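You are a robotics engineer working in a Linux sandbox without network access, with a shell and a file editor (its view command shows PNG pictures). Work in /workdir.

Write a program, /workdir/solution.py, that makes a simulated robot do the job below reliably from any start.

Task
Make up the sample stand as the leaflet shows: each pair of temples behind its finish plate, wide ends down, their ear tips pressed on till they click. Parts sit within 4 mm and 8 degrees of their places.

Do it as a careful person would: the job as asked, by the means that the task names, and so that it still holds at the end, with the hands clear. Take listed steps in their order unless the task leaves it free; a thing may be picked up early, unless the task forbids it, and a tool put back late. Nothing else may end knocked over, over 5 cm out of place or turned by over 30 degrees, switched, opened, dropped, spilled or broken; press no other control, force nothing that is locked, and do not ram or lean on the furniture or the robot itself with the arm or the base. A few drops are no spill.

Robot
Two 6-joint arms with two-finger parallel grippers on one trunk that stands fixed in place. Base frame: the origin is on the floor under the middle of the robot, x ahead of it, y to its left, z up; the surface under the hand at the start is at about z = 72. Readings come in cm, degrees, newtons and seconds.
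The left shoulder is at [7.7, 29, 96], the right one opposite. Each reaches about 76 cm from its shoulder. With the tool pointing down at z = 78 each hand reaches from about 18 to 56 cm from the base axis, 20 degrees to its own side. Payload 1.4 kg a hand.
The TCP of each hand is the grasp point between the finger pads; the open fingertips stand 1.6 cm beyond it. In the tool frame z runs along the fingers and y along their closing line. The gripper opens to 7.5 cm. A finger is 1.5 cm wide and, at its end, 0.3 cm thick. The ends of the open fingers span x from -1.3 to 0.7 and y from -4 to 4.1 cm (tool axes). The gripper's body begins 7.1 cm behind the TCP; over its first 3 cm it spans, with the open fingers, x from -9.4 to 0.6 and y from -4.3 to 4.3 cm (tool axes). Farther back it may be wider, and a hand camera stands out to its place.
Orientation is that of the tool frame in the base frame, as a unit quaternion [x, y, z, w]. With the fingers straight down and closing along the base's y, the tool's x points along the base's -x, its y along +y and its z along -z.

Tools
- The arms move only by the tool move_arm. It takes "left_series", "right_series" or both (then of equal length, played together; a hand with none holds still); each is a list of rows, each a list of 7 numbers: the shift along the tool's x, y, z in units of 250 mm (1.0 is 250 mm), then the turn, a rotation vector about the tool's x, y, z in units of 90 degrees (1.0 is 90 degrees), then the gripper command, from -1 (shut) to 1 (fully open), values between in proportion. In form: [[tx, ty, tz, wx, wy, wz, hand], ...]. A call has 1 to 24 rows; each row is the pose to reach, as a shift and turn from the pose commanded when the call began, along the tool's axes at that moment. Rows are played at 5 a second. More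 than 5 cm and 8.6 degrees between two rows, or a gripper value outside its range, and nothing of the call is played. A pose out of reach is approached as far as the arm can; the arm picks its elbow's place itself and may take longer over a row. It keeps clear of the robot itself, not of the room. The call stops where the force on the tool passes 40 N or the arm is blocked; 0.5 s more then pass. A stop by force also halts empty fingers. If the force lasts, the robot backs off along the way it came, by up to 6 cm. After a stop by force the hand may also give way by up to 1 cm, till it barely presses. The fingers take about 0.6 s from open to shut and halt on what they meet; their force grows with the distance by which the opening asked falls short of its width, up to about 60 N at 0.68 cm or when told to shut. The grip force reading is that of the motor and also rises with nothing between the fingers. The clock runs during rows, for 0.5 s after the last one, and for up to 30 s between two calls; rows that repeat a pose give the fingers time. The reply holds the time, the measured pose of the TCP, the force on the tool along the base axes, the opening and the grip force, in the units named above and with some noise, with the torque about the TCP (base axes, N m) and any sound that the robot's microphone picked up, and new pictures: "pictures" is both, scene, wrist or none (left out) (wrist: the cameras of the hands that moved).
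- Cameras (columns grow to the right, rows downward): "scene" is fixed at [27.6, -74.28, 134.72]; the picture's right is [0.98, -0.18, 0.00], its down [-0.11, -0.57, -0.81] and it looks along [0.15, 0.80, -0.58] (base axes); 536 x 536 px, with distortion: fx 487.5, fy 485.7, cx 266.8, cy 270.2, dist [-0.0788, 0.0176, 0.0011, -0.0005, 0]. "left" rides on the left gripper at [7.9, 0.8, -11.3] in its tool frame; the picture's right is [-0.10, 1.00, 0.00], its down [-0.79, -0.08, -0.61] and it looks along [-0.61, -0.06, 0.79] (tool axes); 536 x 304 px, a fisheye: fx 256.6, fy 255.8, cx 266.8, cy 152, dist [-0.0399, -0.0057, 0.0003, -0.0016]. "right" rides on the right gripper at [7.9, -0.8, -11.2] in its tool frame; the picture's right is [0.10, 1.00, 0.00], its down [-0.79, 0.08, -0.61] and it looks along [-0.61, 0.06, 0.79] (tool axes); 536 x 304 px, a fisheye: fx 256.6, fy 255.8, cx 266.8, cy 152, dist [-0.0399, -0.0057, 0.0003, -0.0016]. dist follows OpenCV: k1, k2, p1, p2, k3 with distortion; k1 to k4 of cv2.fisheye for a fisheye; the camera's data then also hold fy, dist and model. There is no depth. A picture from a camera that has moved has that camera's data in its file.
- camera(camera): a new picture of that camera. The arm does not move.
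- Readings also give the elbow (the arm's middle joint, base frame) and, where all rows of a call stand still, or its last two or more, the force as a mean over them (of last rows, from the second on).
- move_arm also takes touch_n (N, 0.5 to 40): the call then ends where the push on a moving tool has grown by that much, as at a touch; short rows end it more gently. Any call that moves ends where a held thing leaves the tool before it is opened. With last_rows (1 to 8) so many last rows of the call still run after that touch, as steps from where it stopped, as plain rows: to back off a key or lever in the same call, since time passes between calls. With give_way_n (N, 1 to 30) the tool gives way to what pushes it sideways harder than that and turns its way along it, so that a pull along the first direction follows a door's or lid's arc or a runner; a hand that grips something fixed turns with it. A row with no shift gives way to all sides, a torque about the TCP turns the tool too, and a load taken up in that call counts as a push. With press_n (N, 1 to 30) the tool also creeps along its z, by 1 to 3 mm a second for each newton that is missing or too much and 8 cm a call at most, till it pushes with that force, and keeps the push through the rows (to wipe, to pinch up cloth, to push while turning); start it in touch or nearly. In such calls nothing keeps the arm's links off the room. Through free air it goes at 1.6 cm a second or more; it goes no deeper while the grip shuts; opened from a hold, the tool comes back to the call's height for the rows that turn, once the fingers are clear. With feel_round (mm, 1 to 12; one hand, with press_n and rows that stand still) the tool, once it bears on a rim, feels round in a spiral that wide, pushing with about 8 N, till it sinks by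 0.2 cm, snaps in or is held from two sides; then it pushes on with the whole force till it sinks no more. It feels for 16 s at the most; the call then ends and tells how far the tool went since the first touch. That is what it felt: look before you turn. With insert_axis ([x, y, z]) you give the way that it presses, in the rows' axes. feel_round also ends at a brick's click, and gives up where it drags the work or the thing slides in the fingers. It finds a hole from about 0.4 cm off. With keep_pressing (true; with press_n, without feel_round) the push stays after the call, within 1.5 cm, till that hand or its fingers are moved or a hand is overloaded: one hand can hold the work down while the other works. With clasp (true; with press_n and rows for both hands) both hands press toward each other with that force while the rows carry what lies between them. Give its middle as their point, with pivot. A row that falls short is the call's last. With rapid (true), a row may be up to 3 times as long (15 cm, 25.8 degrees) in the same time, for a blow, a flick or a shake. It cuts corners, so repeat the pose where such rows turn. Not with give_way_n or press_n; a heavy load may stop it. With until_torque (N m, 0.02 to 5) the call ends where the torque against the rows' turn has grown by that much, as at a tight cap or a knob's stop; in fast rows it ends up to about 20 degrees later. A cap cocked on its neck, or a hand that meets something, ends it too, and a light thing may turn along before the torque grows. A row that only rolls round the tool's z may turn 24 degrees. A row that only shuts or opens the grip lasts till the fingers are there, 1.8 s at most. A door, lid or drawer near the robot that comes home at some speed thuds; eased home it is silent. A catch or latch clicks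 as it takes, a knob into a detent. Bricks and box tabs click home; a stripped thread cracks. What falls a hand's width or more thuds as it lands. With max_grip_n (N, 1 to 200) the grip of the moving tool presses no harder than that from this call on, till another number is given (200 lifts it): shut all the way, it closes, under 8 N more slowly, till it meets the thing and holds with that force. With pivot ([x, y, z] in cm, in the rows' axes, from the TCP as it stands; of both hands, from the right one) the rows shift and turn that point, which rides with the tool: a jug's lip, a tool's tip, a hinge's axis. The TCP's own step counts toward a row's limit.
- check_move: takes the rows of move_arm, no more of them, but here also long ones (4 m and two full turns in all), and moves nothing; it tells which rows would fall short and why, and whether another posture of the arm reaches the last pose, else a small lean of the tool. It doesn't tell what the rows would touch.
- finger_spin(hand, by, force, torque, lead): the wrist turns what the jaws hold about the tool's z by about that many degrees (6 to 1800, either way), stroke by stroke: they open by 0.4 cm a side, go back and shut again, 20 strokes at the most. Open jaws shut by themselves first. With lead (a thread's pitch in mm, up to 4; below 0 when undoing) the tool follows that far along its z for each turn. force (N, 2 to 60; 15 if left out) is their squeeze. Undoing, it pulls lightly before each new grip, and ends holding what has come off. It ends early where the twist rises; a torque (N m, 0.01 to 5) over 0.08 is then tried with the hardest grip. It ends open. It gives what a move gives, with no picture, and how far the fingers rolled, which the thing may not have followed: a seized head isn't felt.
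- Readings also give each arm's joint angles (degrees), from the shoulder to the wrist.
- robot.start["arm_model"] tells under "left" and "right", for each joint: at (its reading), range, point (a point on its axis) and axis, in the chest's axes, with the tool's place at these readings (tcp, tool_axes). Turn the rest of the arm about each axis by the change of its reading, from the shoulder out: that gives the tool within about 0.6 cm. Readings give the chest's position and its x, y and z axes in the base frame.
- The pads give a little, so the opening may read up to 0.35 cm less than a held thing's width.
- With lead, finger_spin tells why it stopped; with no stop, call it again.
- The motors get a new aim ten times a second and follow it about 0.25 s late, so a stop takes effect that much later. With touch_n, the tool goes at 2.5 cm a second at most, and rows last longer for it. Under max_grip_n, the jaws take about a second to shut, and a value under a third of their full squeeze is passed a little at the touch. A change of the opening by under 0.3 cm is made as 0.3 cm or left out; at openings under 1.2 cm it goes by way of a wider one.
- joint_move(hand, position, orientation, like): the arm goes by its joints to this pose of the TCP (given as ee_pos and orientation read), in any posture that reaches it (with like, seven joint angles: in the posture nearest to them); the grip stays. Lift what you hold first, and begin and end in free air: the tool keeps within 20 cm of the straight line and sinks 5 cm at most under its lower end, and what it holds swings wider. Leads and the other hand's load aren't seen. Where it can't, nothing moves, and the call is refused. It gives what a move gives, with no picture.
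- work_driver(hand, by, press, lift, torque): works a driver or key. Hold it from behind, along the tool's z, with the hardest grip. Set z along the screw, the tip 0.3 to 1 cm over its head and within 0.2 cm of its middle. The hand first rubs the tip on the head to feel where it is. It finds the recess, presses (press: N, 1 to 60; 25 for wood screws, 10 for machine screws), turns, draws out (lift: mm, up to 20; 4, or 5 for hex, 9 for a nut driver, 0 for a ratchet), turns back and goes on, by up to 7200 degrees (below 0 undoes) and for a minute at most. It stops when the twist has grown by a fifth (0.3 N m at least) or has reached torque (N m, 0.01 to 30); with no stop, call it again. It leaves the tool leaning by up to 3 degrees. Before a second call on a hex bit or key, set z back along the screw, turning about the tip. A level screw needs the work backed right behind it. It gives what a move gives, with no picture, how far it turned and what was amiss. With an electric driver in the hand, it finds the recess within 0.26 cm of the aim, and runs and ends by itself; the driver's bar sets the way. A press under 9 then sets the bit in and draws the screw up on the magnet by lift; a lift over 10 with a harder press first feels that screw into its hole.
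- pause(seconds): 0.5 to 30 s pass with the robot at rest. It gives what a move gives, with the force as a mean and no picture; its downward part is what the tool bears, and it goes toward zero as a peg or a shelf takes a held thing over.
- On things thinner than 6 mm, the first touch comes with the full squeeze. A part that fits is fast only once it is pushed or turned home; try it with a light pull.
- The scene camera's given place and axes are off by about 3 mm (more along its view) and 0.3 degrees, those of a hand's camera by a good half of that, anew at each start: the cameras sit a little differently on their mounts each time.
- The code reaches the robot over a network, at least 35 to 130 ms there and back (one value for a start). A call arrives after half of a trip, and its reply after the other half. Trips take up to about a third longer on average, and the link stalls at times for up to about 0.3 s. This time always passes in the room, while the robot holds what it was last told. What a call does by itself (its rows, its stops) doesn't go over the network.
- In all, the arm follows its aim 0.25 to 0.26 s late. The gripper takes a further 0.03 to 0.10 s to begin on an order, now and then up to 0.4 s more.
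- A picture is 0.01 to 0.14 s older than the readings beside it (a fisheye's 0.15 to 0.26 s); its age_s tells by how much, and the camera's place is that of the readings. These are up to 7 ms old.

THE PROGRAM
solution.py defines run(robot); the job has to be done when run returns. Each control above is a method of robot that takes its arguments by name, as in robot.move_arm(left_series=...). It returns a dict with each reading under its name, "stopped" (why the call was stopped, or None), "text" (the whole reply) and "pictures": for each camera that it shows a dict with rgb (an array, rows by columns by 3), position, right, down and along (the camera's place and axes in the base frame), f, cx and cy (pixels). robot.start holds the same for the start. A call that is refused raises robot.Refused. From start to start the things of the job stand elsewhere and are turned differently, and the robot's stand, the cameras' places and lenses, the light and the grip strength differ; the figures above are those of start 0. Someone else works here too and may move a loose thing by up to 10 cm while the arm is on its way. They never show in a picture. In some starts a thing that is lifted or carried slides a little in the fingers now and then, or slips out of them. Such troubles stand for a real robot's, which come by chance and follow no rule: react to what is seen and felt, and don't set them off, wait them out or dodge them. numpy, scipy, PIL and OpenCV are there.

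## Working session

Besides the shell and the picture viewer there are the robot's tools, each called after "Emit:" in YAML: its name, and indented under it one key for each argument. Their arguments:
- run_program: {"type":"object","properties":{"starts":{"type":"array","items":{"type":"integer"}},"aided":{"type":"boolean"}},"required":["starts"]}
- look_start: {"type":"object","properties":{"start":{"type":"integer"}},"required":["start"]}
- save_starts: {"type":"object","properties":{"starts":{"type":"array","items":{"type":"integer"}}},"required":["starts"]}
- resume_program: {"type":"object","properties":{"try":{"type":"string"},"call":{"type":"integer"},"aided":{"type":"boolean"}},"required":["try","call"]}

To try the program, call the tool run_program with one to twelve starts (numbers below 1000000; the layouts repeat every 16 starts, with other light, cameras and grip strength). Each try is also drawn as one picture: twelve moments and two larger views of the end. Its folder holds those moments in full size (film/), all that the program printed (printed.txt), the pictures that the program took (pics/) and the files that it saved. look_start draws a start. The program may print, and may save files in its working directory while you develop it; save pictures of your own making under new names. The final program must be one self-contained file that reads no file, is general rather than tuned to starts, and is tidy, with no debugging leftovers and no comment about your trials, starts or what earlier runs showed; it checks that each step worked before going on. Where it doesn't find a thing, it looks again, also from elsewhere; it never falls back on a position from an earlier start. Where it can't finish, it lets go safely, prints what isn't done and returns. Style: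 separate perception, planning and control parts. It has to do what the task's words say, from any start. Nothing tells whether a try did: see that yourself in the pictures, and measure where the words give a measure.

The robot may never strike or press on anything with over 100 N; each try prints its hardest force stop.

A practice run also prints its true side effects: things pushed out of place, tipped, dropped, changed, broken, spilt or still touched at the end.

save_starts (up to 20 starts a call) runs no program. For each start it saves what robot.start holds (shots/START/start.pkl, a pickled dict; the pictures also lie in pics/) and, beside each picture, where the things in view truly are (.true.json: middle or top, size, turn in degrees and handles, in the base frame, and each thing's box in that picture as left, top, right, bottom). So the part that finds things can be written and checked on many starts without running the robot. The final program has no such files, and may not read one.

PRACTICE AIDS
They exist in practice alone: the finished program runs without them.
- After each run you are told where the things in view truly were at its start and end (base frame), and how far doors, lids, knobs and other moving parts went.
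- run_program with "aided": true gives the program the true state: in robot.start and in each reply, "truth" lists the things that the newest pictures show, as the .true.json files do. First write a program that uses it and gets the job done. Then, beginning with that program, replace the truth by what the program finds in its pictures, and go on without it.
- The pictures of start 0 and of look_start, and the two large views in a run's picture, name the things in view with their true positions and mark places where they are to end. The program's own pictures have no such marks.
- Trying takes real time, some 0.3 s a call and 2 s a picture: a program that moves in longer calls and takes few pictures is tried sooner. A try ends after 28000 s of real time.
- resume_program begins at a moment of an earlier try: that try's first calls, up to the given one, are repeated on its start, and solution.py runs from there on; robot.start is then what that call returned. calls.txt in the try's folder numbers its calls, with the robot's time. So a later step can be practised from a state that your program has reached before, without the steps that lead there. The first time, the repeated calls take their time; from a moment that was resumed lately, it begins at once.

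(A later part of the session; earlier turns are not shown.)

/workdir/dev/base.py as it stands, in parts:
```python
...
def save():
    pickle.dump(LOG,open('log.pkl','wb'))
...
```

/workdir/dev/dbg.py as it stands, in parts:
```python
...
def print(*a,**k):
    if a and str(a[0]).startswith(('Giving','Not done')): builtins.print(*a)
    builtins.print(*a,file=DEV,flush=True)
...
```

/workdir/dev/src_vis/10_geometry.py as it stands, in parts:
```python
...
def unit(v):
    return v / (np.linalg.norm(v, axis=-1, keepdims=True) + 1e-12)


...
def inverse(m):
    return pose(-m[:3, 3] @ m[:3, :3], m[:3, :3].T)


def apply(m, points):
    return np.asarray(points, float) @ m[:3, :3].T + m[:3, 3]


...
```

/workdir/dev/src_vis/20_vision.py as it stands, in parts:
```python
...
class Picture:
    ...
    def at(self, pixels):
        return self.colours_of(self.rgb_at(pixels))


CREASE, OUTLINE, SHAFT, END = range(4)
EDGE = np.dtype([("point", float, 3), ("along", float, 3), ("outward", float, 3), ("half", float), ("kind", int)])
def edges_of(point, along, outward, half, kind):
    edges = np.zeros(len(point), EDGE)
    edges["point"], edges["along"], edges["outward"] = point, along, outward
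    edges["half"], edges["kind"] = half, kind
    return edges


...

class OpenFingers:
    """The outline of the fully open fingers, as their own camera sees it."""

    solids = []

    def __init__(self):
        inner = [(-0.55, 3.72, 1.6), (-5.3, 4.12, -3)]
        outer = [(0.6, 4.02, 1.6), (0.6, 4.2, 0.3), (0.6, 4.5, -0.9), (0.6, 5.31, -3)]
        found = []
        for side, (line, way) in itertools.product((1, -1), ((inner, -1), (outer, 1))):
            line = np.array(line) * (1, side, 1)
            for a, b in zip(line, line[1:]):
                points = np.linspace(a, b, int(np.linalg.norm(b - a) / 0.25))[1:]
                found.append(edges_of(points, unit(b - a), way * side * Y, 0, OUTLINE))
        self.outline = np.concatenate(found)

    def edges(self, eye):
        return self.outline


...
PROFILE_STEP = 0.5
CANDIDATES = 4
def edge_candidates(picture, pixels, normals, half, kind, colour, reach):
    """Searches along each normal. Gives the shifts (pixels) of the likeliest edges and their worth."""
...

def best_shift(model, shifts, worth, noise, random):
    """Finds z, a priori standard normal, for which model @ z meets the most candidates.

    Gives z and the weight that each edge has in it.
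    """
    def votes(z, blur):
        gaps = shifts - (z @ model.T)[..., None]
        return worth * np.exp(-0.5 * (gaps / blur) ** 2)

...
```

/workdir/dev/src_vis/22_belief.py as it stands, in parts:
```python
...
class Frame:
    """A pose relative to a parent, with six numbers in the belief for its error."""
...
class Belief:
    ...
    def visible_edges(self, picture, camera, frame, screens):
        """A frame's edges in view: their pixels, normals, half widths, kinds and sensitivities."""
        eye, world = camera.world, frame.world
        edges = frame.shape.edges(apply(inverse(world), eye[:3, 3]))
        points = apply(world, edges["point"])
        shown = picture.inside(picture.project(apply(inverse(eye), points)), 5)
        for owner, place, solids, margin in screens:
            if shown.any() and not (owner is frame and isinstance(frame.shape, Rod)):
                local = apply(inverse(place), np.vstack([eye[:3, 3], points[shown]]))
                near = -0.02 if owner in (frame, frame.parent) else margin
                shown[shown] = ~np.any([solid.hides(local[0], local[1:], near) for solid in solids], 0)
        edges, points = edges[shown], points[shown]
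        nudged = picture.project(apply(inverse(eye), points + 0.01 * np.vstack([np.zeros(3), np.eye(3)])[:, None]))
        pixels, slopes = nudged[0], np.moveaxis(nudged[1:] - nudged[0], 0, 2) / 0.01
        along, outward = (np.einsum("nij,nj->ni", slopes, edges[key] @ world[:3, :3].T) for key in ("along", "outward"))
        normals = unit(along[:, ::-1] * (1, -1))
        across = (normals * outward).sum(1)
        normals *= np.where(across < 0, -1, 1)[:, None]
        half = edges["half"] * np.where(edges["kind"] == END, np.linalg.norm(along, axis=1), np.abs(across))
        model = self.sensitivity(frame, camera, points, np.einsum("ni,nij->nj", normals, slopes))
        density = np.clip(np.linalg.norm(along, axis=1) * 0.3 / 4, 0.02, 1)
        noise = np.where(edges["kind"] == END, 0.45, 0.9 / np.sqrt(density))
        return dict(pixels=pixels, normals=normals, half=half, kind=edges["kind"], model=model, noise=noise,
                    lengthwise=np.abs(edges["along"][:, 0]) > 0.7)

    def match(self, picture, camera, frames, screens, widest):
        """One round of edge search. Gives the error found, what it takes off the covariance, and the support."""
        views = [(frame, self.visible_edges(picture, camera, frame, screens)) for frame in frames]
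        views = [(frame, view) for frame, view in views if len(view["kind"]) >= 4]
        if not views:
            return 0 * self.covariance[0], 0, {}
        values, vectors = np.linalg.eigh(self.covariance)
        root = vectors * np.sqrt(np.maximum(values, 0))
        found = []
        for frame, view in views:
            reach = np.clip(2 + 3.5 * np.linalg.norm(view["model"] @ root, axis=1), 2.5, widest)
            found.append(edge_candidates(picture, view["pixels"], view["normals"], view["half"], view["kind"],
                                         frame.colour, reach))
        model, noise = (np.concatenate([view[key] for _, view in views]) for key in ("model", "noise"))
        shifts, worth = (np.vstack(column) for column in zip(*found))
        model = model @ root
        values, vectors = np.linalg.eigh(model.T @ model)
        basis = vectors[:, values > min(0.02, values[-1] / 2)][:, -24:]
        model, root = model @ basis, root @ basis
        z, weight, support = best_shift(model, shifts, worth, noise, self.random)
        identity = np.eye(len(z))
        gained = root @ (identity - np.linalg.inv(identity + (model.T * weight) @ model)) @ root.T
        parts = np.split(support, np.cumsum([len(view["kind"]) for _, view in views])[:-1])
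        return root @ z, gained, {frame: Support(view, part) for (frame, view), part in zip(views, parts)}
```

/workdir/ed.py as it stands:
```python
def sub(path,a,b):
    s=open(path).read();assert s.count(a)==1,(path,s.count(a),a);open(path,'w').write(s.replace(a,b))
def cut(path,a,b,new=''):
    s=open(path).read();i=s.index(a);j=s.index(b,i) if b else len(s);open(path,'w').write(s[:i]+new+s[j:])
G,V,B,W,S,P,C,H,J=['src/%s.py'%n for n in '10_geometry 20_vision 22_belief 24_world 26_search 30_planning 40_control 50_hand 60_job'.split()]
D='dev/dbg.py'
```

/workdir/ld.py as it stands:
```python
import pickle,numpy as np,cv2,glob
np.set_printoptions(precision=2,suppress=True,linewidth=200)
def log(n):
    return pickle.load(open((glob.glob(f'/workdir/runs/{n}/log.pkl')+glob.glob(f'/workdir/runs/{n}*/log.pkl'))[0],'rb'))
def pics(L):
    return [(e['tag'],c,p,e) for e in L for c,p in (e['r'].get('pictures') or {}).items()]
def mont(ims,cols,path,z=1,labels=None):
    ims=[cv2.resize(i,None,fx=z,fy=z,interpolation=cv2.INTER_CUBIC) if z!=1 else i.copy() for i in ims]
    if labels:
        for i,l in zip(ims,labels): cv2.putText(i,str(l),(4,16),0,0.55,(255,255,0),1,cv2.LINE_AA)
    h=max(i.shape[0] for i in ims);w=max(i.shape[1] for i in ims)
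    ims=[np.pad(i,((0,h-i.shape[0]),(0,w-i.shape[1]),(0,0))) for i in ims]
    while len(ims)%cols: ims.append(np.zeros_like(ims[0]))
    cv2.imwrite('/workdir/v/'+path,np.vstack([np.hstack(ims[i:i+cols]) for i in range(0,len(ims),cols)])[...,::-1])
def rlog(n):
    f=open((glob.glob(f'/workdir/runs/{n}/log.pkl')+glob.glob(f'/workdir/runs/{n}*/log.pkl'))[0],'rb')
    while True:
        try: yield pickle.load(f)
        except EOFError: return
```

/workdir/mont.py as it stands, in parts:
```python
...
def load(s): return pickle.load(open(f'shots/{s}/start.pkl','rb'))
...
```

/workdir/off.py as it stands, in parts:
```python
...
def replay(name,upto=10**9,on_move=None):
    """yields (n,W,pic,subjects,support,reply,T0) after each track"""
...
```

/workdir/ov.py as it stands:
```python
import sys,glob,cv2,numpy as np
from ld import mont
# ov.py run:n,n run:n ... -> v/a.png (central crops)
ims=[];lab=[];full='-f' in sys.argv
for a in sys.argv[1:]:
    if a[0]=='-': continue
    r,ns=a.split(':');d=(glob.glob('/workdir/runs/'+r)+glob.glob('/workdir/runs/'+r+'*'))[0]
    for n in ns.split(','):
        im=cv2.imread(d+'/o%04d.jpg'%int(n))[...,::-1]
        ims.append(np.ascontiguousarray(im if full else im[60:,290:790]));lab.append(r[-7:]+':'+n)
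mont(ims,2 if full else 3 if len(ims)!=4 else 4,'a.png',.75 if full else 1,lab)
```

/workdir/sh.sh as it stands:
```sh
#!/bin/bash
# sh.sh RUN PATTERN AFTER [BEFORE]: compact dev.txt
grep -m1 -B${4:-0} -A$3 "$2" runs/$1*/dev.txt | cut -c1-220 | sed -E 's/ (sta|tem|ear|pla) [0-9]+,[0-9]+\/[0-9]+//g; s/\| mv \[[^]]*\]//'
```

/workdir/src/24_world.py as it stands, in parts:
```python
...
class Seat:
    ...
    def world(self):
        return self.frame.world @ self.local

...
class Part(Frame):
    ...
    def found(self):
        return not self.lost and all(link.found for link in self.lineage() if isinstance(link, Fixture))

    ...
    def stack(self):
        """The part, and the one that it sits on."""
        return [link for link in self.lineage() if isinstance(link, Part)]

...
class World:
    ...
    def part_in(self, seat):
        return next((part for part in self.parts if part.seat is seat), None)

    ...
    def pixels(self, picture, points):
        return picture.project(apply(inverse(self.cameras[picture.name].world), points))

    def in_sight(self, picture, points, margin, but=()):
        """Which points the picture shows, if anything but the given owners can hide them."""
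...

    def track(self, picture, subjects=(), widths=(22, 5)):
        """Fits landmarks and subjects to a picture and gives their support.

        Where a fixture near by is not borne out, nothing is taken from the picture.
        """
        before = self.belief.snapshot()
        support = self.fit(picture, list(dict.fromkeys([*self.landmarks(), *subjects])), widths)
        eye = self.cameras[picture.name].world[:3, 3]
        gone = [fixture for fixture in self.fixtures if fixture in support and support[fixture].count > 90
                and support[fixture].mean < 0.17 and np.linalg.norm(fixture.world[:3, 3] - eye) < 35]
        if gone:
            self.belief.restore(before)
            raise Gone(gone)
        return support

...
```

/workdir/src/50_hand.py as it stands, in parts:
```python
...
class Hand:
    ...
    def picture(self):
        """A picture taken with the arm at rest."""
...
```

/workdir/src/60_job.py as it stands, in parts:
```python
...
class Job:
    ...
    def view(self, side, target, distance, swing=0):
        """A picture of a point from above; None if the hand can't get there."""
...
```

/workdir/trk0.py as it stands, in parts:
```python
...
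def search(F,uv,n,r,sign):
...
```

```bash
cd /workdir; cat t45.py; for s in 88 87 81; do python t45.py 032_start$s | cut -c1-330 | head -34; done
```

```text
import glob,sys,re
for d in sorted(glob.glob('runs/%s*'%sys.argv[1])):
    print('==',d);line=''
    for l in open(d+'/dev.txt'):
        t=lambda l:' '.join(re.findall(r'(?:temple|tip) \[[^\]]*\]/\d+y-?\d+',l)[-1:]).replace('temple','te').replace('  ',' ')
        if 'LEAN' in l: print(line);line='%s L %s %s'%(l.split()[0],re.findall(r'\[\s*(\S+)',l)[1],t(l))
        elif 'STRAI' in l: line+=' | '+re.sub(r'.*tip |hand, |, depth.*\n|\n','',l)
        elif 'jaws' in l and 'jaws 3' not in l: line+=' | in %s %s'%(re.findall(r'off (\S+)',l)[0],t(l))
        elif 'jaws 3' in l and '| in' in line: line+=' > '+t(l)
        elif 'Trying' in l or 'DROP' in l: line+=' !!'+l.strip()[:70]
    print(line)
== runs/032_start88
 !!Trying again: the right hand does not reach that far !!Trying again: the right hand does not reach that far !!Trying again: the red ear tip went past its temple
[1172 L -2.75] te [-0.3 -0.7]/1y0
[1176 L 4.91] te [-0.2 2.1]/3y0 | right 174 42 roll -27 !!Trying again: stopped in row 3 (right hand): the held thing left the t | in 1.33 
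[1198 L -1.44] 
[1202 L 4.5] te [-0.3 2.6]/3y0 | right 174 48 roll -27 !!Trying again: stopped in row 3 (right hand): the held thing left the t | in 1.91 
[1227 L -0.18] 
[1231 L -5.36] te [ 0.1 -2.7]/3y0 | right 174 54 roll -27 !!Trying again: stopped in row 3 (right hand): the held thing left the t | in 1.65 
[1256 L 0.91] 
[1260 L 4.65] tip [-0.4 4.9]/3y0 | left 6 60 roll 18 | in 0.20 tip [ 0.2 -0.2]/0y7 > tip [ 0.2 -0.2]/0y7
[1278 L 4.64] tip [-0.5 4.7]/3y0 | left 6 54 roll 18 | in 0.21 te [ 0. -0.4]/0y6 > te [ 0. -0.4]/0y6
[1298 L 4.71] tip [-0.7 4.2]/3y0 | left 6 60 roll 9 | in 0.24 tip [-0.2 -1.9]/1y6 > tip [-0.2 -1.9]/1y6
[1316 L 4.81] tip [-0.8 5. ]/3y0 | left 6 60 roll 9 | in 0.20 tip [-0.4 -2.1]/1y4 > tip [-0.4 -2.1]/1y4
[1331 L -3.87] te [-0.4 -1.7]/2y0 | right 174 42 roll -27 | in 0.20 te [-1.1 2.4]/2y-4 > te [-0.2 0.3]/0y-3
[1352 L -3.23]  | right 174 48 roll -27 | in 0.34  > 
[1372 L 0.08] 
[1376 L -3.18]  | right 174 54 roll -27 | in 0.30  > 
[1400 L -0.82] tip [ 0.2 -0.2]/0y7
[1404 L -1.27] tip [-0.1 -1.4]/0y6
[1408 L -1.5] tip [-0.2 -1.9]/1y6
[1412 L -2.16] tip [-0.4 -2.1]/1y4
[1414 L -0.72] te [-0.2 0.3]/0y-3
[1418 L 1.45] 
[1422 L -1.55] 
[1426 L 0.46] 
[1430 L -0.94] tip [ 0.2 -0.2]/0y7
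[1434 L -1.25] tip [-0.1 -1.4]/0y6
[1438 L -1.69] tip [-0.2 -1.9]/1y6
[1442 L -2.2] tip [-0.4 -2.1]/1y4
== runs/032_start87
 !!Trying again: the black temple did not go in !!Trying again: the black temple did not go in !!Trying again: the black temple did not go in !!Trying again: the black temple did not go in
[1211 L -2.94] te [-0.6 -2.2]/1y0
[1215 L -5.22] te [-0.6 -3.6]/3y0 | right 174 54 roll -18 | in 0.21 te [-0.5 0.4]/2y-4 > te [-0.5 0.4]/2y-3
[1238 L 4.96] te [-0.5 1.1]/3y0 | right 174 60 roll -18 | in -0.18 te [-0.6 -0.9]/0y-6 > te [-0.6 -0.9]/0y-6
[1266 L 4.68] te [-0.5 1.7]/3y0 | right 174 60 roll -18 | in -0.15 te [ 0.5 -0.4]/0y-7 > te [-0.5 -0.3]/0y-7
[1285 L -1.43] te [ 0.4 -0.7]/0y0
[1289 L -5.83] tip [ 0.4 -5.1]/3y0 | left 6 48 roll 18 | in -0.19 tip [-0.5 2.9]/2y6 > tip [-0.5 1.9]/2y3
[1310 L -5.26] tip [ 0.3 -5.4]/3y0 | left 6 42 roll 18 | in -0.21 tip [0.5 3.6]/2y1 > tip [-0.5 2.6]/2y1
[1325 L 4.87] tip [0.5 5.2]/3y0 | left 6 60 roll 9 | in 0.30 tip [-0.6 -1.8]/1y1 > tip [-0.6 -1.8]/1y1
[1343 L -2.94] te [-0.6 -2.2]/1y0
[1347 L 2.98] te [-0.5 0.4]/2y-3
[1351 L -1.2] te [-0.6 -0.9]/1y-6
[1355 L -0.83] te [-0.5 -0.3]/0y-7
[1359 L -1.42] te [ 0.4 -0.7]/0y0
[1363 L 2.] tip [-0.5 1.9]/2y3
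[1367 L 2.35] tip [-0.5 2.6]/2y1
[1371 L -2.84] tip [-0.6 -1.8]/1y1
== runs/032_start81
 !!Trying again: the black temple went past its place !!Trying again: the black temple did not go in !!Trying again: the brown ear tip did not go in !!Trying again: the left arm fell short !!Trying again: the right arm fell short !!Trying again: the right arm fell short !!Trying again: the right arm fell short !!Trying again: th
```

```bash
cd /workdir; sed -n '1,/^def colour_agreement/p' src/26_search.py; sed -n 1,32p runs/032_start95/dev.txt | cut -c1-130; python ov.py 032_start95:11,13 -f
```

```text
# ======================================================================================
# Perception: searching the table
# ======================================================================================

CELL = 0.35
TABLE_GRID = np.stack(np.meshgrid(np.arange(12, 100, CELL), np.arange(-48, 54, CELL), [TABLE], indexing="ij"), -1)[:, :, 0]


class TopView:
    """A picture laid out over the table, at any height."""

    def __init__(self, world, picture, sought):
        self.world, self.picture = world, picture
        clear = np.ones(picture.rgb.shape[:2], np.uint8)
        back = inverse(world.cameras[picture.name].world)
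        for owner, place, solids, _ in world.screens(picture.name):
            for solid in [] if owner is sought or owner in world.parts else solids:
                points = apply(back @ place, solid.filling)
                ahead = points[unit(points)[:, 2] > 0.3]
                if len(ahead):
                    cv2.fillConvexPoly(clear, cv2.convexHull(picture.project(ahead).astype(np.int32)), 0)
        self.clear = cv2.erode(clear, np.ones((3, 3)))

    def evidence(self, height, measure):
        """A measure of the colours seen at a height; not a number where they are hidden."""
        pixels = self.world.pixels(self.picture, TABLE_GRID + height * Z).astype(np.float32)
        shown = self.picture.inside(pixels) & (cv2.remap(self.clear, pixels, None, cv2.INTER_NEAREST) > 0)
        return np.where(shown, measure(self.picture.at(pixels)), np.nan).astype(np.float32)

    def colour(self, height, name):
        return self.evidence(height, lambda colours: likeness(colours, name))


def patch(length, depth, y=0):
    """Points that fill a rectangle."""
    return np.reshape(np.stack(np.meshgrid(np.arange(-length / 2, length / 2 + 0.01, CELL / 2),
                                           y + np.arange(-depth / 2, depth / 2 + 0.01, CELL / 2)), -1), (-1, 2))


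def border(length, depth, width):
    """Points around a rectangle."""
    points = patch(length + 2 * width, depth + 2 * width)
    return points[(np.abs(points) > (length / 2 + 0.2, depth / 2 + 0.2)).any(1)]


def stand_clues(view):
    """Clues are a map of evidence, points of the thing at which to take its mean, and a weight."""
    tan = np.minimum(view.colour(0.4, "tan"), view.colour(LOWER_TIER, "tan"))
    return [(np.nan_to_num(tan, nan=0.4), patch(*STAND_SIZE), 1), (np.nan_to_num(tan), border(*STAND_SIZE, 2), -1)]


def leaflet_clues(view):
    clues = []
    for height in (1.0, 7.0):
        white = np.nan_to_num(view.colour(height, "white"), nan=0.3)
        clues += [(white, patch(41, 1.2, 0.58 * height), 0.5), (white, patch(46, 1, 0.58 * height)[[0, 4, -5, -1]], -0.15)]
    return clues + [(np.nan_to_num(view.colour(0, "grey")) - np.nan_to_num(view.colour(0, "white")), patch(42, 1.5, -1.3), 0.4)]


def rack_clues(view, kind, parts):
    length, depth, height = kind.rack_size
    light = np.nan_to_num(view.evidence(height, lambda c: np.clip(c[..., 0], -0.1, 0.3) / 0.3 * likeness(c, "grey")))
    clues = [(light, patch(length, depth), 0.4), (light, border(length, depth, 1.2), -0.4)]
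    heights = np.linspace(height + 0.7, min(RACK_FLOOR + kind.length - 0.4, 8), 5)
    columns = []
    for name in set(kind.colours):
        column = np.mean([np.nan_to_num(view.colour(z, name)) for z in heights], 0)
        columns.append(cv2.dilate(column - cv2.blur(column, (9, 9)), np.ones((3, 3) if kind is TEMPLE else (1, 1))))
    footprint = patch(kind.width - 0.6, 0) if kind is PLATE else np.zeros((1, 2))
    if parts:
        clues.append((np.max(columns, 0), np.vstack([footprint + part.seat.local[:2, 3] for part in parts]),
                      1.5 * len(parts) / len(kind.holes)))
    return clues


def best_places(clues, headings, count):
    """The likeliest poses on the table."""
    best, heading_of = np.full(TABLE_GRID.shape[:2], -np.inf), np.zeros(TABLE_GRID.shape[:2])
    for angle in headings:
        score = 0
        for evidence, points, weight in clues:
            cells = np.round(points @ about(2, angle)[:2, :2].T / CELL).astype(int)
            reach = np.abs(cells).max(0)
            kernel = np.zeros(2 * reach + 1, np.float32)
            np.add.at(kernel, tuple((cells + reach).T), weight / len(cells))
            score = score + cv2.filter2D(evidence, -1, kernel, borderType=cv2.BORDER_CONSTANT)
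        heading_of[score > best] = angle
        best = np.maximum(best, score)
    places = []
    for _ in range(count):
        cell = np.unravel_index(np.argmax(best), best.shape)
        places.append(pose(TABLE_GRID[cell], about(2, heading_of[cell])))
        best[np.linalg.norm(TABLE_GRID - TABLE_GRID[cell], axis=2) < 1.8] = -np.inf
    return places


def candidates(world, picture, fixture):
    """Poses that a fixture may have, going by the colours in one picture."""
    view = TopView(world, picture, fixture)
    if fixture is world.leaflet:
        return best_places(leaflet_clues(view), range(-135, -44, 3), 2)
    clues = stand_clues(view) if fixture is world.stand else rack_clues(view, fixture.kind, world.contents(fixture))
    places = best_places(clues, range(-180, 0, 3), 1 if fixture is world.stand else 3)
    if fixture is world.stand and not fixture.known:
        return places + [place @ HALF_TURN for place in places]
    if fixture.known:
        return [place if place[:3, 0] @ fixture.world[:3, 0] > 0 else place @ HALF_TURN for place in places]
    return places


def colour_fit(world, picture, part):
    """How well each of its kind's colours fits a part in its rack; None if it is hidden."""
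    kind = part.kind
    heights = np.linspace(part.seat.depth + 0.35, min(part.seat.depth + 4, kind.length - 0.2), 12)
    spread = (-1.7, 0, 1.7) if kind is PLATE else (0,)
    points = apply(part.world, [(x, 0, z) for x in spread for z in heights])
    points = points[world.in_sight(picture, points, 0.12, [part, part.parent])]
    if len(points) < 4:
        return None
    colours = world.colours_at(picture, points)
    return {name: likeness(colours, name).mean() for name in kind.colours}


def name_colours(world, picture, rack):
    """Deals out the colours among the parts in a rack so that they fit best. Tells whether that left no doubt."""
    parts = world.contents(rack)
    names = [part.colour for part in parts]
    fits = [colour_fit(world, picture, part) or dict.fromkeys(names, 0.1) for part in parts]
    table = np.reshape([[fit[name] for name in names] for fit in fits], (len(parts), len(parts)))
    for part, index in zip(parts, linear_sum_assignment(table, maximize=True)[1]):
        part.colour = names[index]
    doubtful = [fit[part.colour] < max(0.35, *fit.values()) for part, fit in zip(parts, fits)]
    return sum(doubtful) <= 1


def colour_agreement(world, picture, rack):
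[4 6s] locate left stand True [ 64.48  -2.09 -86.41]
[4 6s] locate left temple rack True [ 51.64  28.63 -77.69]
[4 6s] locate left ear tip rack True [ 46.97 -20.33 -90.45]
[4 6s] locate left plate rack False 
[4 6s] locate left leaflet False 
[9 22s] locate right stand True [ 63.87  -1.1  -91.46]
[9 22s] locate right temple rack False 
[9 22s] locate right ear tip rack False 
[9 22s] locate right plate rack False 
[9 22s] locate right leaflet False 
  11 l sta 29,12/244 tem 74,70/129 ear 67,62/164 | mv [2.3 4.  3.1]  
[11 32s] locate left plate rack False 
[11 32s] locate left leaflet False 
  13 r sta 62,56/236 tem 23,12/185 ear 24,3/178 | mv [ 1.9 -7.2 -6.4]  
[13 37s] locate right plate rack False 
[13 37s] locate right leaflet False 
  15 l sta 50,9/435 tem 74,63/44 ear 61,57/174 | mv [-3.3 -5.1 -5.6]  
[15 43s] locate left plate rack False 
[15 43s] locate left leaflet True [ 79.14  12.13 -69.62]
  17 r sta 59,56/450 tem 10,9/180 ear 38,4/61 | mv [-1.3 -0.5 -1.3]  
[17 49s] locate right plate rack True [  60.42  -25.37 -101.61]
  19 l sta 43,6/428 tem 78,71/155 ear 77,70/59 pla 10,9/115 | mv [-0.4  2.6 -2.2]  
[19 54s] inspected temple rack [ 53.53  29.92 -82.45] nickel copper black gold gold black copper nickel
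  21 r sta 60,54/107 tem 29,28/181 ear 30,5/147 pla 76,63/91 | mv [-0.4 -3.1 -0.5]  
  23 r sta 63,64/84 tem 16,22/53 ear 21,4/176 pla 70,64/88 | mv [-0.8 -0.1 -0.6]  
  27 r sta 56,55/303 tem 11,10/111 ear 29,6/148 pla 68,58/83 | mv [-1.2  2.4 -0.3]  
  29 r sta 53,52/224 tem 18,13/185 ear 29,2/149 pla 75,62/102 | mv [ 1.7 -0.5  0.1]  
  31 r sta 56,56/165 tem 10,10/20 ear 20,4/177 pla 69,64/115 | mv [ 0.1 -0.1  0.3]  
  33 r sta 57,55/340 tem 10,8/165 ear 28,4/150 pla 64,54/88 | mv [-1.3  1.   1. ]  
Trying again: the parts in the ear tip rack can't be made out
  39 l sta 55,57/364 tem 59,55/181 | mv [-2.1 -0.6  4. ]  
[39 85s] locate left ear tip rack True [ 44.71 -18.79 -94.69]
```

```bash
cd /workdir; ./sh.sh 032_start87 "PLACE black" 14 0 >/dev/null; grep -m1 -A12 "PLACE black" runs/032_start87/dev.txt | cut -c1-160; python ov.py 032_start87:229,275,321 032_start95:13 -f
```

```text
[212 333s] PLACE black temple stand [5.2 2.6 2. ] copper
  218 r sta 59,58/402 tem 46,44/158 ear 54,53/81 pla 65,47/84 | mv [-0.  -2.9  2.3] 72/23 T-e [ 4.4 -4.3 -5.5] tilt 1(0) z 76.8
  218 l sta 21,21/107 pla 11,12/36 | mv [-2.9 -3.   1. ] 69/33 T-e [ 1.2 -1.3 -6.8] tilt 1(1) z 76.8
  221 r sta 60,58/361 tem 46,45/159 ear 54,52/81 pla 65,48/85 | mv [0.2 0.1 0. ] 61/22 T-e [ 1.  -1.5 -6.4] tilt 2(1) z 75.8
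  221 l sta 17,9/150 pla 9,7/40 | mv [0.1 0.4 0.2] 69/33 T-e [ 1.3 -1.8 -6.6] tilt 2(1) z 75.8
  226 r sta 60,60/345 tem 46,44/159 ear 54,53/81 pla 66,49/82 | mv [0. 0. 0.] 52/22 T-e [ 1.9 -1.5 -6.1] tilt 2(1) z 75.7
  226 l sta 17,12/147 pla 9,9/34 | mv [ 0.  -0.6  0.7] 70/32 T-e [ 1.3 -1.2 -6.9] tilt 2(1) z 75.7
   hover [0. 0.] foot [0.09 0.12 0.59]
   q [ 39.  65.  55.   2. 126.  15.]
  229 r sta 58,58/336 tem 46,45/159 ear 53,53/81 pla 66,48/81 | mv [0.  0.1 0. ] 50/19 T-e [ 1.3 -1.7 -7.5] tilt 2(1) z 74.4
  229 l sta 17,17/222 pla 8,7/35 | mv [-0.4  0.4 -0.1] 60/29 T-e [ 1.7 -1.9 -7.2] tilt 2(1) z 74.4
   dip True foot [-0.09  0.03 -0.68]
  232 r sta 58,57/333 tem 46,45/159 ear 54,53/81 pla 65,50/82 | mv [-0.1  0.1  0.1] 46/17 T-e [ 3.5 -2.7 -6.1] tilt 4(1) z 74.0
```

View /workdir/v/a.png

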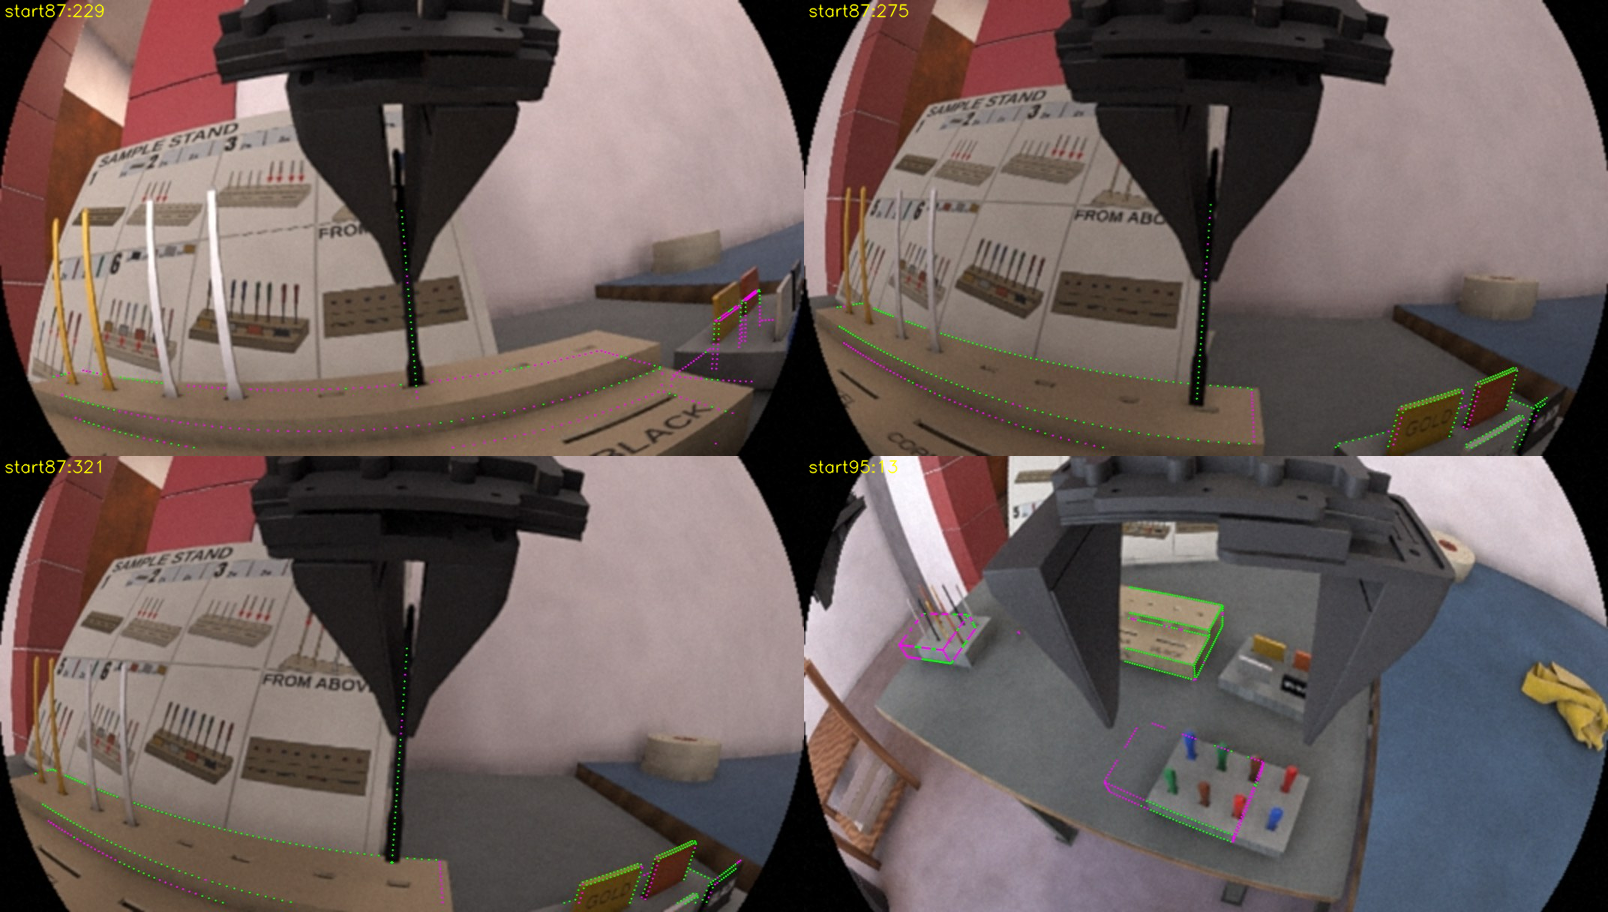

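```bash
cd /workdir; cat > t55.py <<'E'
import glob,re,numpy as np,collections,sys
H=collections.defaultdict(list)
for f in glob.glob('runs/%s*/dev.txt'%sys.argv[1]):
    if '95' in f: continue
    for l in open(f):
        for k,m,w,c in re.findall(r'(sta|tem|ear|pla) (\d+),(\d+)/(\d+)',l):
            if int(c)>60: H[k].append((int(m),int(w),int(c)))
for k,v in H.items():
    v=np.array(v);print(k,len(v),'mean',np.histogram(v[:,0],range(0,90,5))[0]);print('     weak',np.histogram(v[:,1],range(0,90,5))[0])
E
python t55.py 032; for s in 88 90 92 86 81; do echo == $s; grep -B7 -E "went past|did not go in" runs/032_start$s/dev.txt | grep -v -E "^   q|^--" | cut -c1-200 | sed -E 's/ (tem|ear|pla) [0-9]+,[0-9]+\/[0-9]+//g; s/\| mv \[[^]]*\]//' | tail -16; done
```

```text
sta 4511 mean [   0    0    0   14    1    1    5    9   86  263  596 1080 1090  584
  300  149  166]
     weak [  11    2   12    4   10   10   25   60  164  452  848 1107  805  421
  174  128  115]
tem 2095 mean [  0   1   2  13  14  16  50 165 263 378 302 276 217 107 112  69  57]
     weak [  4  10  13  11  31  34  95 299 614 394 211  93  51  74  68  30  23]
ear 1784 mean [  0   0   1   0   0   1  11  53 109 127 301 349 336 236 129  60  54]
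     weak [  1   1   0   1   5  20  62 232 216 250 327 247 183 113  65  30  12]
pla 2327 mean [  0   1   1   3  18  45  83 168 248 375 411 352 280 180  88  36  15]
     weak [  2   2  17  35  77  82 197 356 415 428 269 217 101  61  26  13  17]
== 88
  903 r sta 83,83/18  80/22 81/7 - 
  905 r sta 79,81/24  81/22 91/11 - 
  908 r sta 77,83/23  80/22 90/11 - 
   hover [0. 0.] foot [-0.    0.06  0.53]
  912 r sta 67,68/40  71/15 89/13 96/11 
   dip black temple foot [ 0.    0.38 -1.68]
Trying again: the red ear tip went past its temple
== 90
   hover [ 0.   -0.11] foot [-0.01  0.07  0.5 ]
  550 l sta 64,60/372  80/14 77/33 71/23 T-e [-0.5 -0.3  0. ] tilt 2(1) z 84.3
  550 r sta 80,80/12  55/22 89/18 75/10 T-e [-0.5 -0.2 -0.1] tilt 2(1) z 84.3
   dip False foot [ 0.    0.02 -0.05]
  553 l sta 64,59/372  71/14 74/34 65/24 T-e [ 0.3 -0.2 -0.7] tilt 3(0) z 84.8
  553 r sta 68,68/10  59/22 88/17 73/9 T-e [-0.   0.1 -0.1] tilt 3(0) z 84.8
Trying again: the brown ear tip did not go in
  705 r sta 70,69/362  75/18 70/34 65/13 T-e [-33.6   2.3 -31.1] tilt 3(0) z 81.6
  705 l sta 80,80/20  75/22 46/15 79/13 T-e [-33.7   2.2 -31.4] tilt 3(1) z 81.6
   hover [ 0.02 -0.02] foot [ 0.11 -0.03  0.36]
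  708 r sta 69,69/361  69/15 72/31 65/12 T-e [-30.8   2.1 -19.6] tilt 3(1) z 81.6
  708 l sta 82,79/43  73/21 71/16 81/13 T-e [-31.3   2.7 -19.8] tilt 3(1) z 81.6
   dip nickel temple foot [-0.19 -0.18 -0.81]
Trying again: the blue ear tip went past its temple
== 92
  760 l sta 49,42/168  85/16 21/34 55/23 
  760 r sta 61,58/152  71/22 74/27 55/20 
   hover [0. 0.] foot [0.   0.08 0.44]
  763 l sta 47,40/169  84/16 76/30 55/23 
  763 r sta 59,55/181  72/22 69/27 55/23 
   dip black temple foot [ 0.15 -0.64 -0.85]
Trying again: the red ear tip went past its temple
== 86
  182 r sta 51,50/393  32/31 78/34 T-e [-1.5 -5.9  3.7] tilt 7(1) z 76.5
  182 l sta 79,76/215  64/35 86/34 T-e [-1.7 -5.8  3.2] tilt 7(1) z 76.5
   hover [-0.12  0.03] foot [-0.23  0.09  0.38]
  187 r sta 51,50/393  31/28 77/34 T-e [-1.8 -5.3  4.3] tilt 7(1) z 75.8
  187 l sta 77,74/251  62/33 86/34 T-e [-1.6 -5.4  3.4] tilt 7(1) z 75.8
   dip False foot [ 0.07 -0.03 -0.27]
Trying again: the nickel temple did not go in
  519 l sta 75,73/325  - 76/17 - T-e [1.  0.4 0.5] tilt 0(1) z 75.5
  519 r sta 51,49/247  79/21 88/17 87/17 T-e [0.8 0.1 0.7] tilt 0(1) z 75.5
   hover [0. 0.] foot [-0.38  1.31  0.98]
  523 l sta 75,73/325  - 74/17 - T-e [1.1 0.5 1.5] tilt 1(0) z 73.8
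  523 r sta 48,47/221  75/14 85/17 87/17 T-e [1.4 0.3 1.5] tilt 1(0) z 73.8
   dip False foot [-0.82  2.36 -0.8 ]
Trying again: the brown ear tip went past its place
== 81
   dip False foot [-0.39  0.11 -0.8 ]
Trying again: the black temple went past its place
  288 r sta 66,66/342  11/22 T-e [ 4.1  2.1 -0.2] tilt 2(0) z 76.3
  288 l sta 51,56/177  84/27 T-e [ 4.   2.  -0.2] tilt 2(0) z 76.3
   hover [-0.05 -0.06] foot [0.08 0.07 0.52]
  293 r sta 66,66/335  11/20 T-e [3.9 2.3 1. ] tilt 2(1) z 75.8
  293 l sta 47,1/210  80/26 T-e [3.6 2.4 0.1] tilt 2(0) z 75.8
   dip False foot [-0.01 -0.01 -0.01]
Trying again: the black temple did not go in
   hover [-0.05  0.01] foot [-0.06  0.13  0.52]
  557 r sta 55,48/208  64/12 84/33 63/13 T-e [-0.4 -3.1  2.6] tilt 1(1) z 84.3
  557 l sta 73,71/101  71/22 95/22 70/13 T-e [-1.3 -3.6  0.4] tilt 1(0) z 84.3
   dip False foot [-0.09 -0.02 -0.11]
  560 r sta 56,48/208  69/15 88/34 64/13 T-e [-0.7 -3.5  0.3] tilt 0(0) z 85.0
  560 l sta 73,71/94  73/22 92/20 70/13 T-e [-1.  -3.4  0.8] tilt 0(1) z 85.0
Trying again: the brown ear tip did not go in
```

```bash
cd /workdir; cp -r src dev/src_032; cat src/00* 2>/dev/null | head -30; sed -n 1,19p src/10_geometry.py; python - <<'E'
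from ed import *
sub(V,"CREASE, OUTLINE, SHAFT, END = range(4)","CREASE, OUTLINE, SHAFT, END, DASH = range(5)")
sub(V,'''class OpenFingers:''','''class Dashes:
    """The mouths of slots along x, which show as dark dashes. Each gives a pair of edges: across it, and along it."""

    solids = []

    def __init__(self, middles, halves):
        self.middles, self.halves = np.reshape(middles, (-1, 3)), np.array(halves)

    def edges(self, eye):
        across = unit(np.cross(self.middles - eye, X))
        pairs = edges_of(self.middles, X, across, 0, DASH), edges_of(self.middles, across, X, self.halves, DASH)
        return np.column_stack(pairs).ravel()


class OpenFingers:''')
sub(V,'''def best_shift(''','''def dash_candidates(picture, pixels, normals, half, kind, colour, reach):
    """Searches around each dark dash. Gives the same as edge_candidates."""
    shifts, worth = np.zeros((2, len(pixels), CANDIDATES))
    for first in range(0, len(pixels), 2):
        pair = slice(first, first + 2)
        length = int(half[first + 1] / PROFILE_STEP) + 1
        sizes = (reach[pair] / PROFILE_STEP).astype(int)
        steps = np.meshgrid(*(np.arange(-size, size + 1) for size in sizes + (6, length + 6)), indexing="ij")
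        grid = PROFILE_STEP * np.stack(steps, -1)
        light = picture.at(pixels[first] + grid @ normals[pair])[..., 0]
        dark = np.minimum(light[:-12], light[12:]) - light[6:-6]
        inner, outer = (cv2.blur(dark, (width, 1)) for width in (2 * length + 1, 5))
        beyond = np.maximum(np.roll(outer, length + 4, 1), np.roll(outer, -length - 4, 1))
        response = (inner - np.maximum(beyond, 0))[:, length + 6:-length - 6]
        peaks = np.maximum(response, 0) * (response == cv2.dilate(response, np.ones((5, 5))))
        best = np.argsort(-peaks, axis=None)[:CANDIDATES]
        shifts[pair] = grid[6:-6, length + 6:-length - 6].reshape(-1, 2)[best].T
        worth[pair] = peaks.flat[best] ** 2 / (peaks.flat[best] ** 2 + 0.04 ** 2)
    return shifts, worth


def best_shift(''')
sub(B,'''noise = np.where(edges["kind"] == END, 0.45''','''noise = np.where(edges["kind"] >= END, 0.45''')
sub(B,'''            found.append(edge_candidates(picture, view["pixels"], view["normals"], view["half"], view["kind"],
                                         frame.colour, reach))''','''            search = dash_candidates if isinstance(frame.shape, Dashes) else edge_candidates
            found.append(search(picture, view["pixels"], view["normals"], view["half"], view["kind"], frame.colour, reach))''')
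sub(W,'''    def track(self, picture''','''    def open_slots(self, picture):
        """The mouths of the stand's slots that the picture shows in full."""
        slots = [(seat.local[:3, 3] + seat.depth * Z, seat.kind.width / 2 + 0.1) for seat in self.seats
                 if seat.frame is self.stand and self.stand.known and not self.part_in(seat)]
        return [(middle, half) for middle, half in slots if self.in_sight(
            picture, apply(self.stand.world, middle + np.outer(np.linspace(-1, 1, 9), (half + 0.3) * X)), 0.2, [self.stand]).all()]

    def track(self, picture''')
E
cat > t56.py <<'E'
"""bias of slot dashes"""
from off import *
out=[]
name=sys.argv[1]
for n,W,pic,subj,r,last,T0 in replay(name,int(sys.argv[2])):
    if not isinstance(r,dict) or W.stand not in r or r[W.stand].weakest<.45: continue
    sl=W.open_slots(pic)
    if not sl: continue
    f=Frame.__new__(Frame);f.local=np.eye(4);f.parent=W.stand;f.index=W.stand.index;f.shape=Dashes(*zip(*sl));f.colour=None
    cam=W.cameras[pic.name];v=W.belief.visible_edges(pic,cam,f,[])
    if len(v['kind'])!=2*len(sl): continue
    sh,w=dash_candidates(pic,v['pixels'],v['normals'],v['half'],v['kind'],None,np.full(len(v['kind']),3.))
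    eye=apply(inverse(W.stand.world),cam.world[:3,3])
    for i,(m,h) in enumerate(sl):
        d=eye-m;up=W.pixels(pic,apply(W.stand.world,[m+.01*Z,m]));up=(up[0]-up[1])/.01
        out.append([h,np.linalg.norm(d),np.degrees(np.arctan2(d[2],abs(d[1]))),abs(unit(d)[0]),sh[2*i,0]/(up@v['normals'][2*i]),sh[2*i+1,0],sh[2*i,0],w[2*i,0],w[2*i,1],v['half'][2*i+1],np.sign(d[0]),sh[2*i,0]*np.sign(up@v['normals'][2*i])])
np.save('dev/dash_%s.npy'%name[-2:],out)
E
(python t56.py 032_start89 260 & python t56.py 032_start93 220; wait); python - <<'E'
import numpy as np
np.set_printoptions(precision=2,suppress=True,linewidth=200)
a=np.vstack([np.load('/workdir/dev/dash_%s.npy'%s) for s in (89,93)])
for h in (.4,2.1):
  for d0,d1 in ((0,15),(15,25),(25,45)):
    for e0,e1 in ((0,25),(25,40),(40,60),(60,90)):
        b=a[(abs(a[:,0]-h)<.1)&(a[:,1]>d0)&(a[:,1]<d1)&(a[:,2]>e0)&(a[:,2]<e1)]
        if len(b)<5: continue
        g=b[b[:,7]>.3]
        if len(g): print(h,d0,e0,len(b),'det %.2f'%(len(g)/len(b)),'up px %.2f+-%.2f'%(np.median(g[:,11]),g[:,11].std()),'along(toward eye) %.2f+-%.2f'%(np.median(g[:,5]*g[:,10]),g[:,5].std()),'w %.2f 2nd %.2f'%(b[:,7].mean(),b[:,8].mean()))
E
```

```text
"""Makes up the sample stand: temples, then ear tips, then finish plates.

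Lengths are in cm, angles in degrees, poses are 4 x 4 matrices in the base frame.
"""
import contextlib
import functools
import itertools

import cv2
import numpy as np
from scipy.optimize import linear_sum_assignment
from scipy.spatial import ConvexHull
from scipy.spatial.distance import cdist
from scipy.spatial.transform import Rotation

# ======================================================================================
# Geometry and kinematics
# ======================================================================================

0.4 15 25 15 det 1.00 up px -1.50+-0.37 along(toward eye) -1.00+-0.81 w 0.96 2nd 0.13
0.4 15 40 159 det 1.00 up px -1.50+-0.38 along(toward eye) 0.00+-0.63 w 0.99 2nd 0.03
0.4 15 60 7 det 1.00 up px -0.50+-0.35 along(toward eye) 0.50+-0.35 w 0.99 2nd 0.03
0.4 25 0 25 det 0.76 up px -0.50+-0.34 along(toward eye) -0.50+-1.02 w 0.52 2nd 0.01
0.4 25 25 91 det 0.93 up px -1.00+-0.44 along(toward eye) -0.50+-0.71 w 0.80 2nd 0.01
0.4 25 40 119 det 0.99 up px -1.00+-0.45 along(toward eye) 0.00+-0.63 w 0.95 2nd 0.00
2.1 15 40 30 det 0.93 up px -1.00+-0.22 along(toward eye) 0.00+-1.43 w 0.92 2nd 0.22
2.1 15 60 14 det 0.14 up px -1.00+-0.00 along(toward eye) -1.50+-1.50 w 0.14 2nd 0.14
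2.1 25 25 28 det 1.00 up px -1.00+-0.31 along(toward eye) 3.00+-2.01 w 0.91 2nd 0.59
2.1 25 40 74 det 0.95 up px -0.50+-0.41 along(toward eye) 0.50+-1.43 w 0.90 2nd 0.15
2.1 25 60 14 det 0.14 up px -1.00+-0.00 along(toward eye) 0.50+-0.00 w 0.16 2nd 0.01
```

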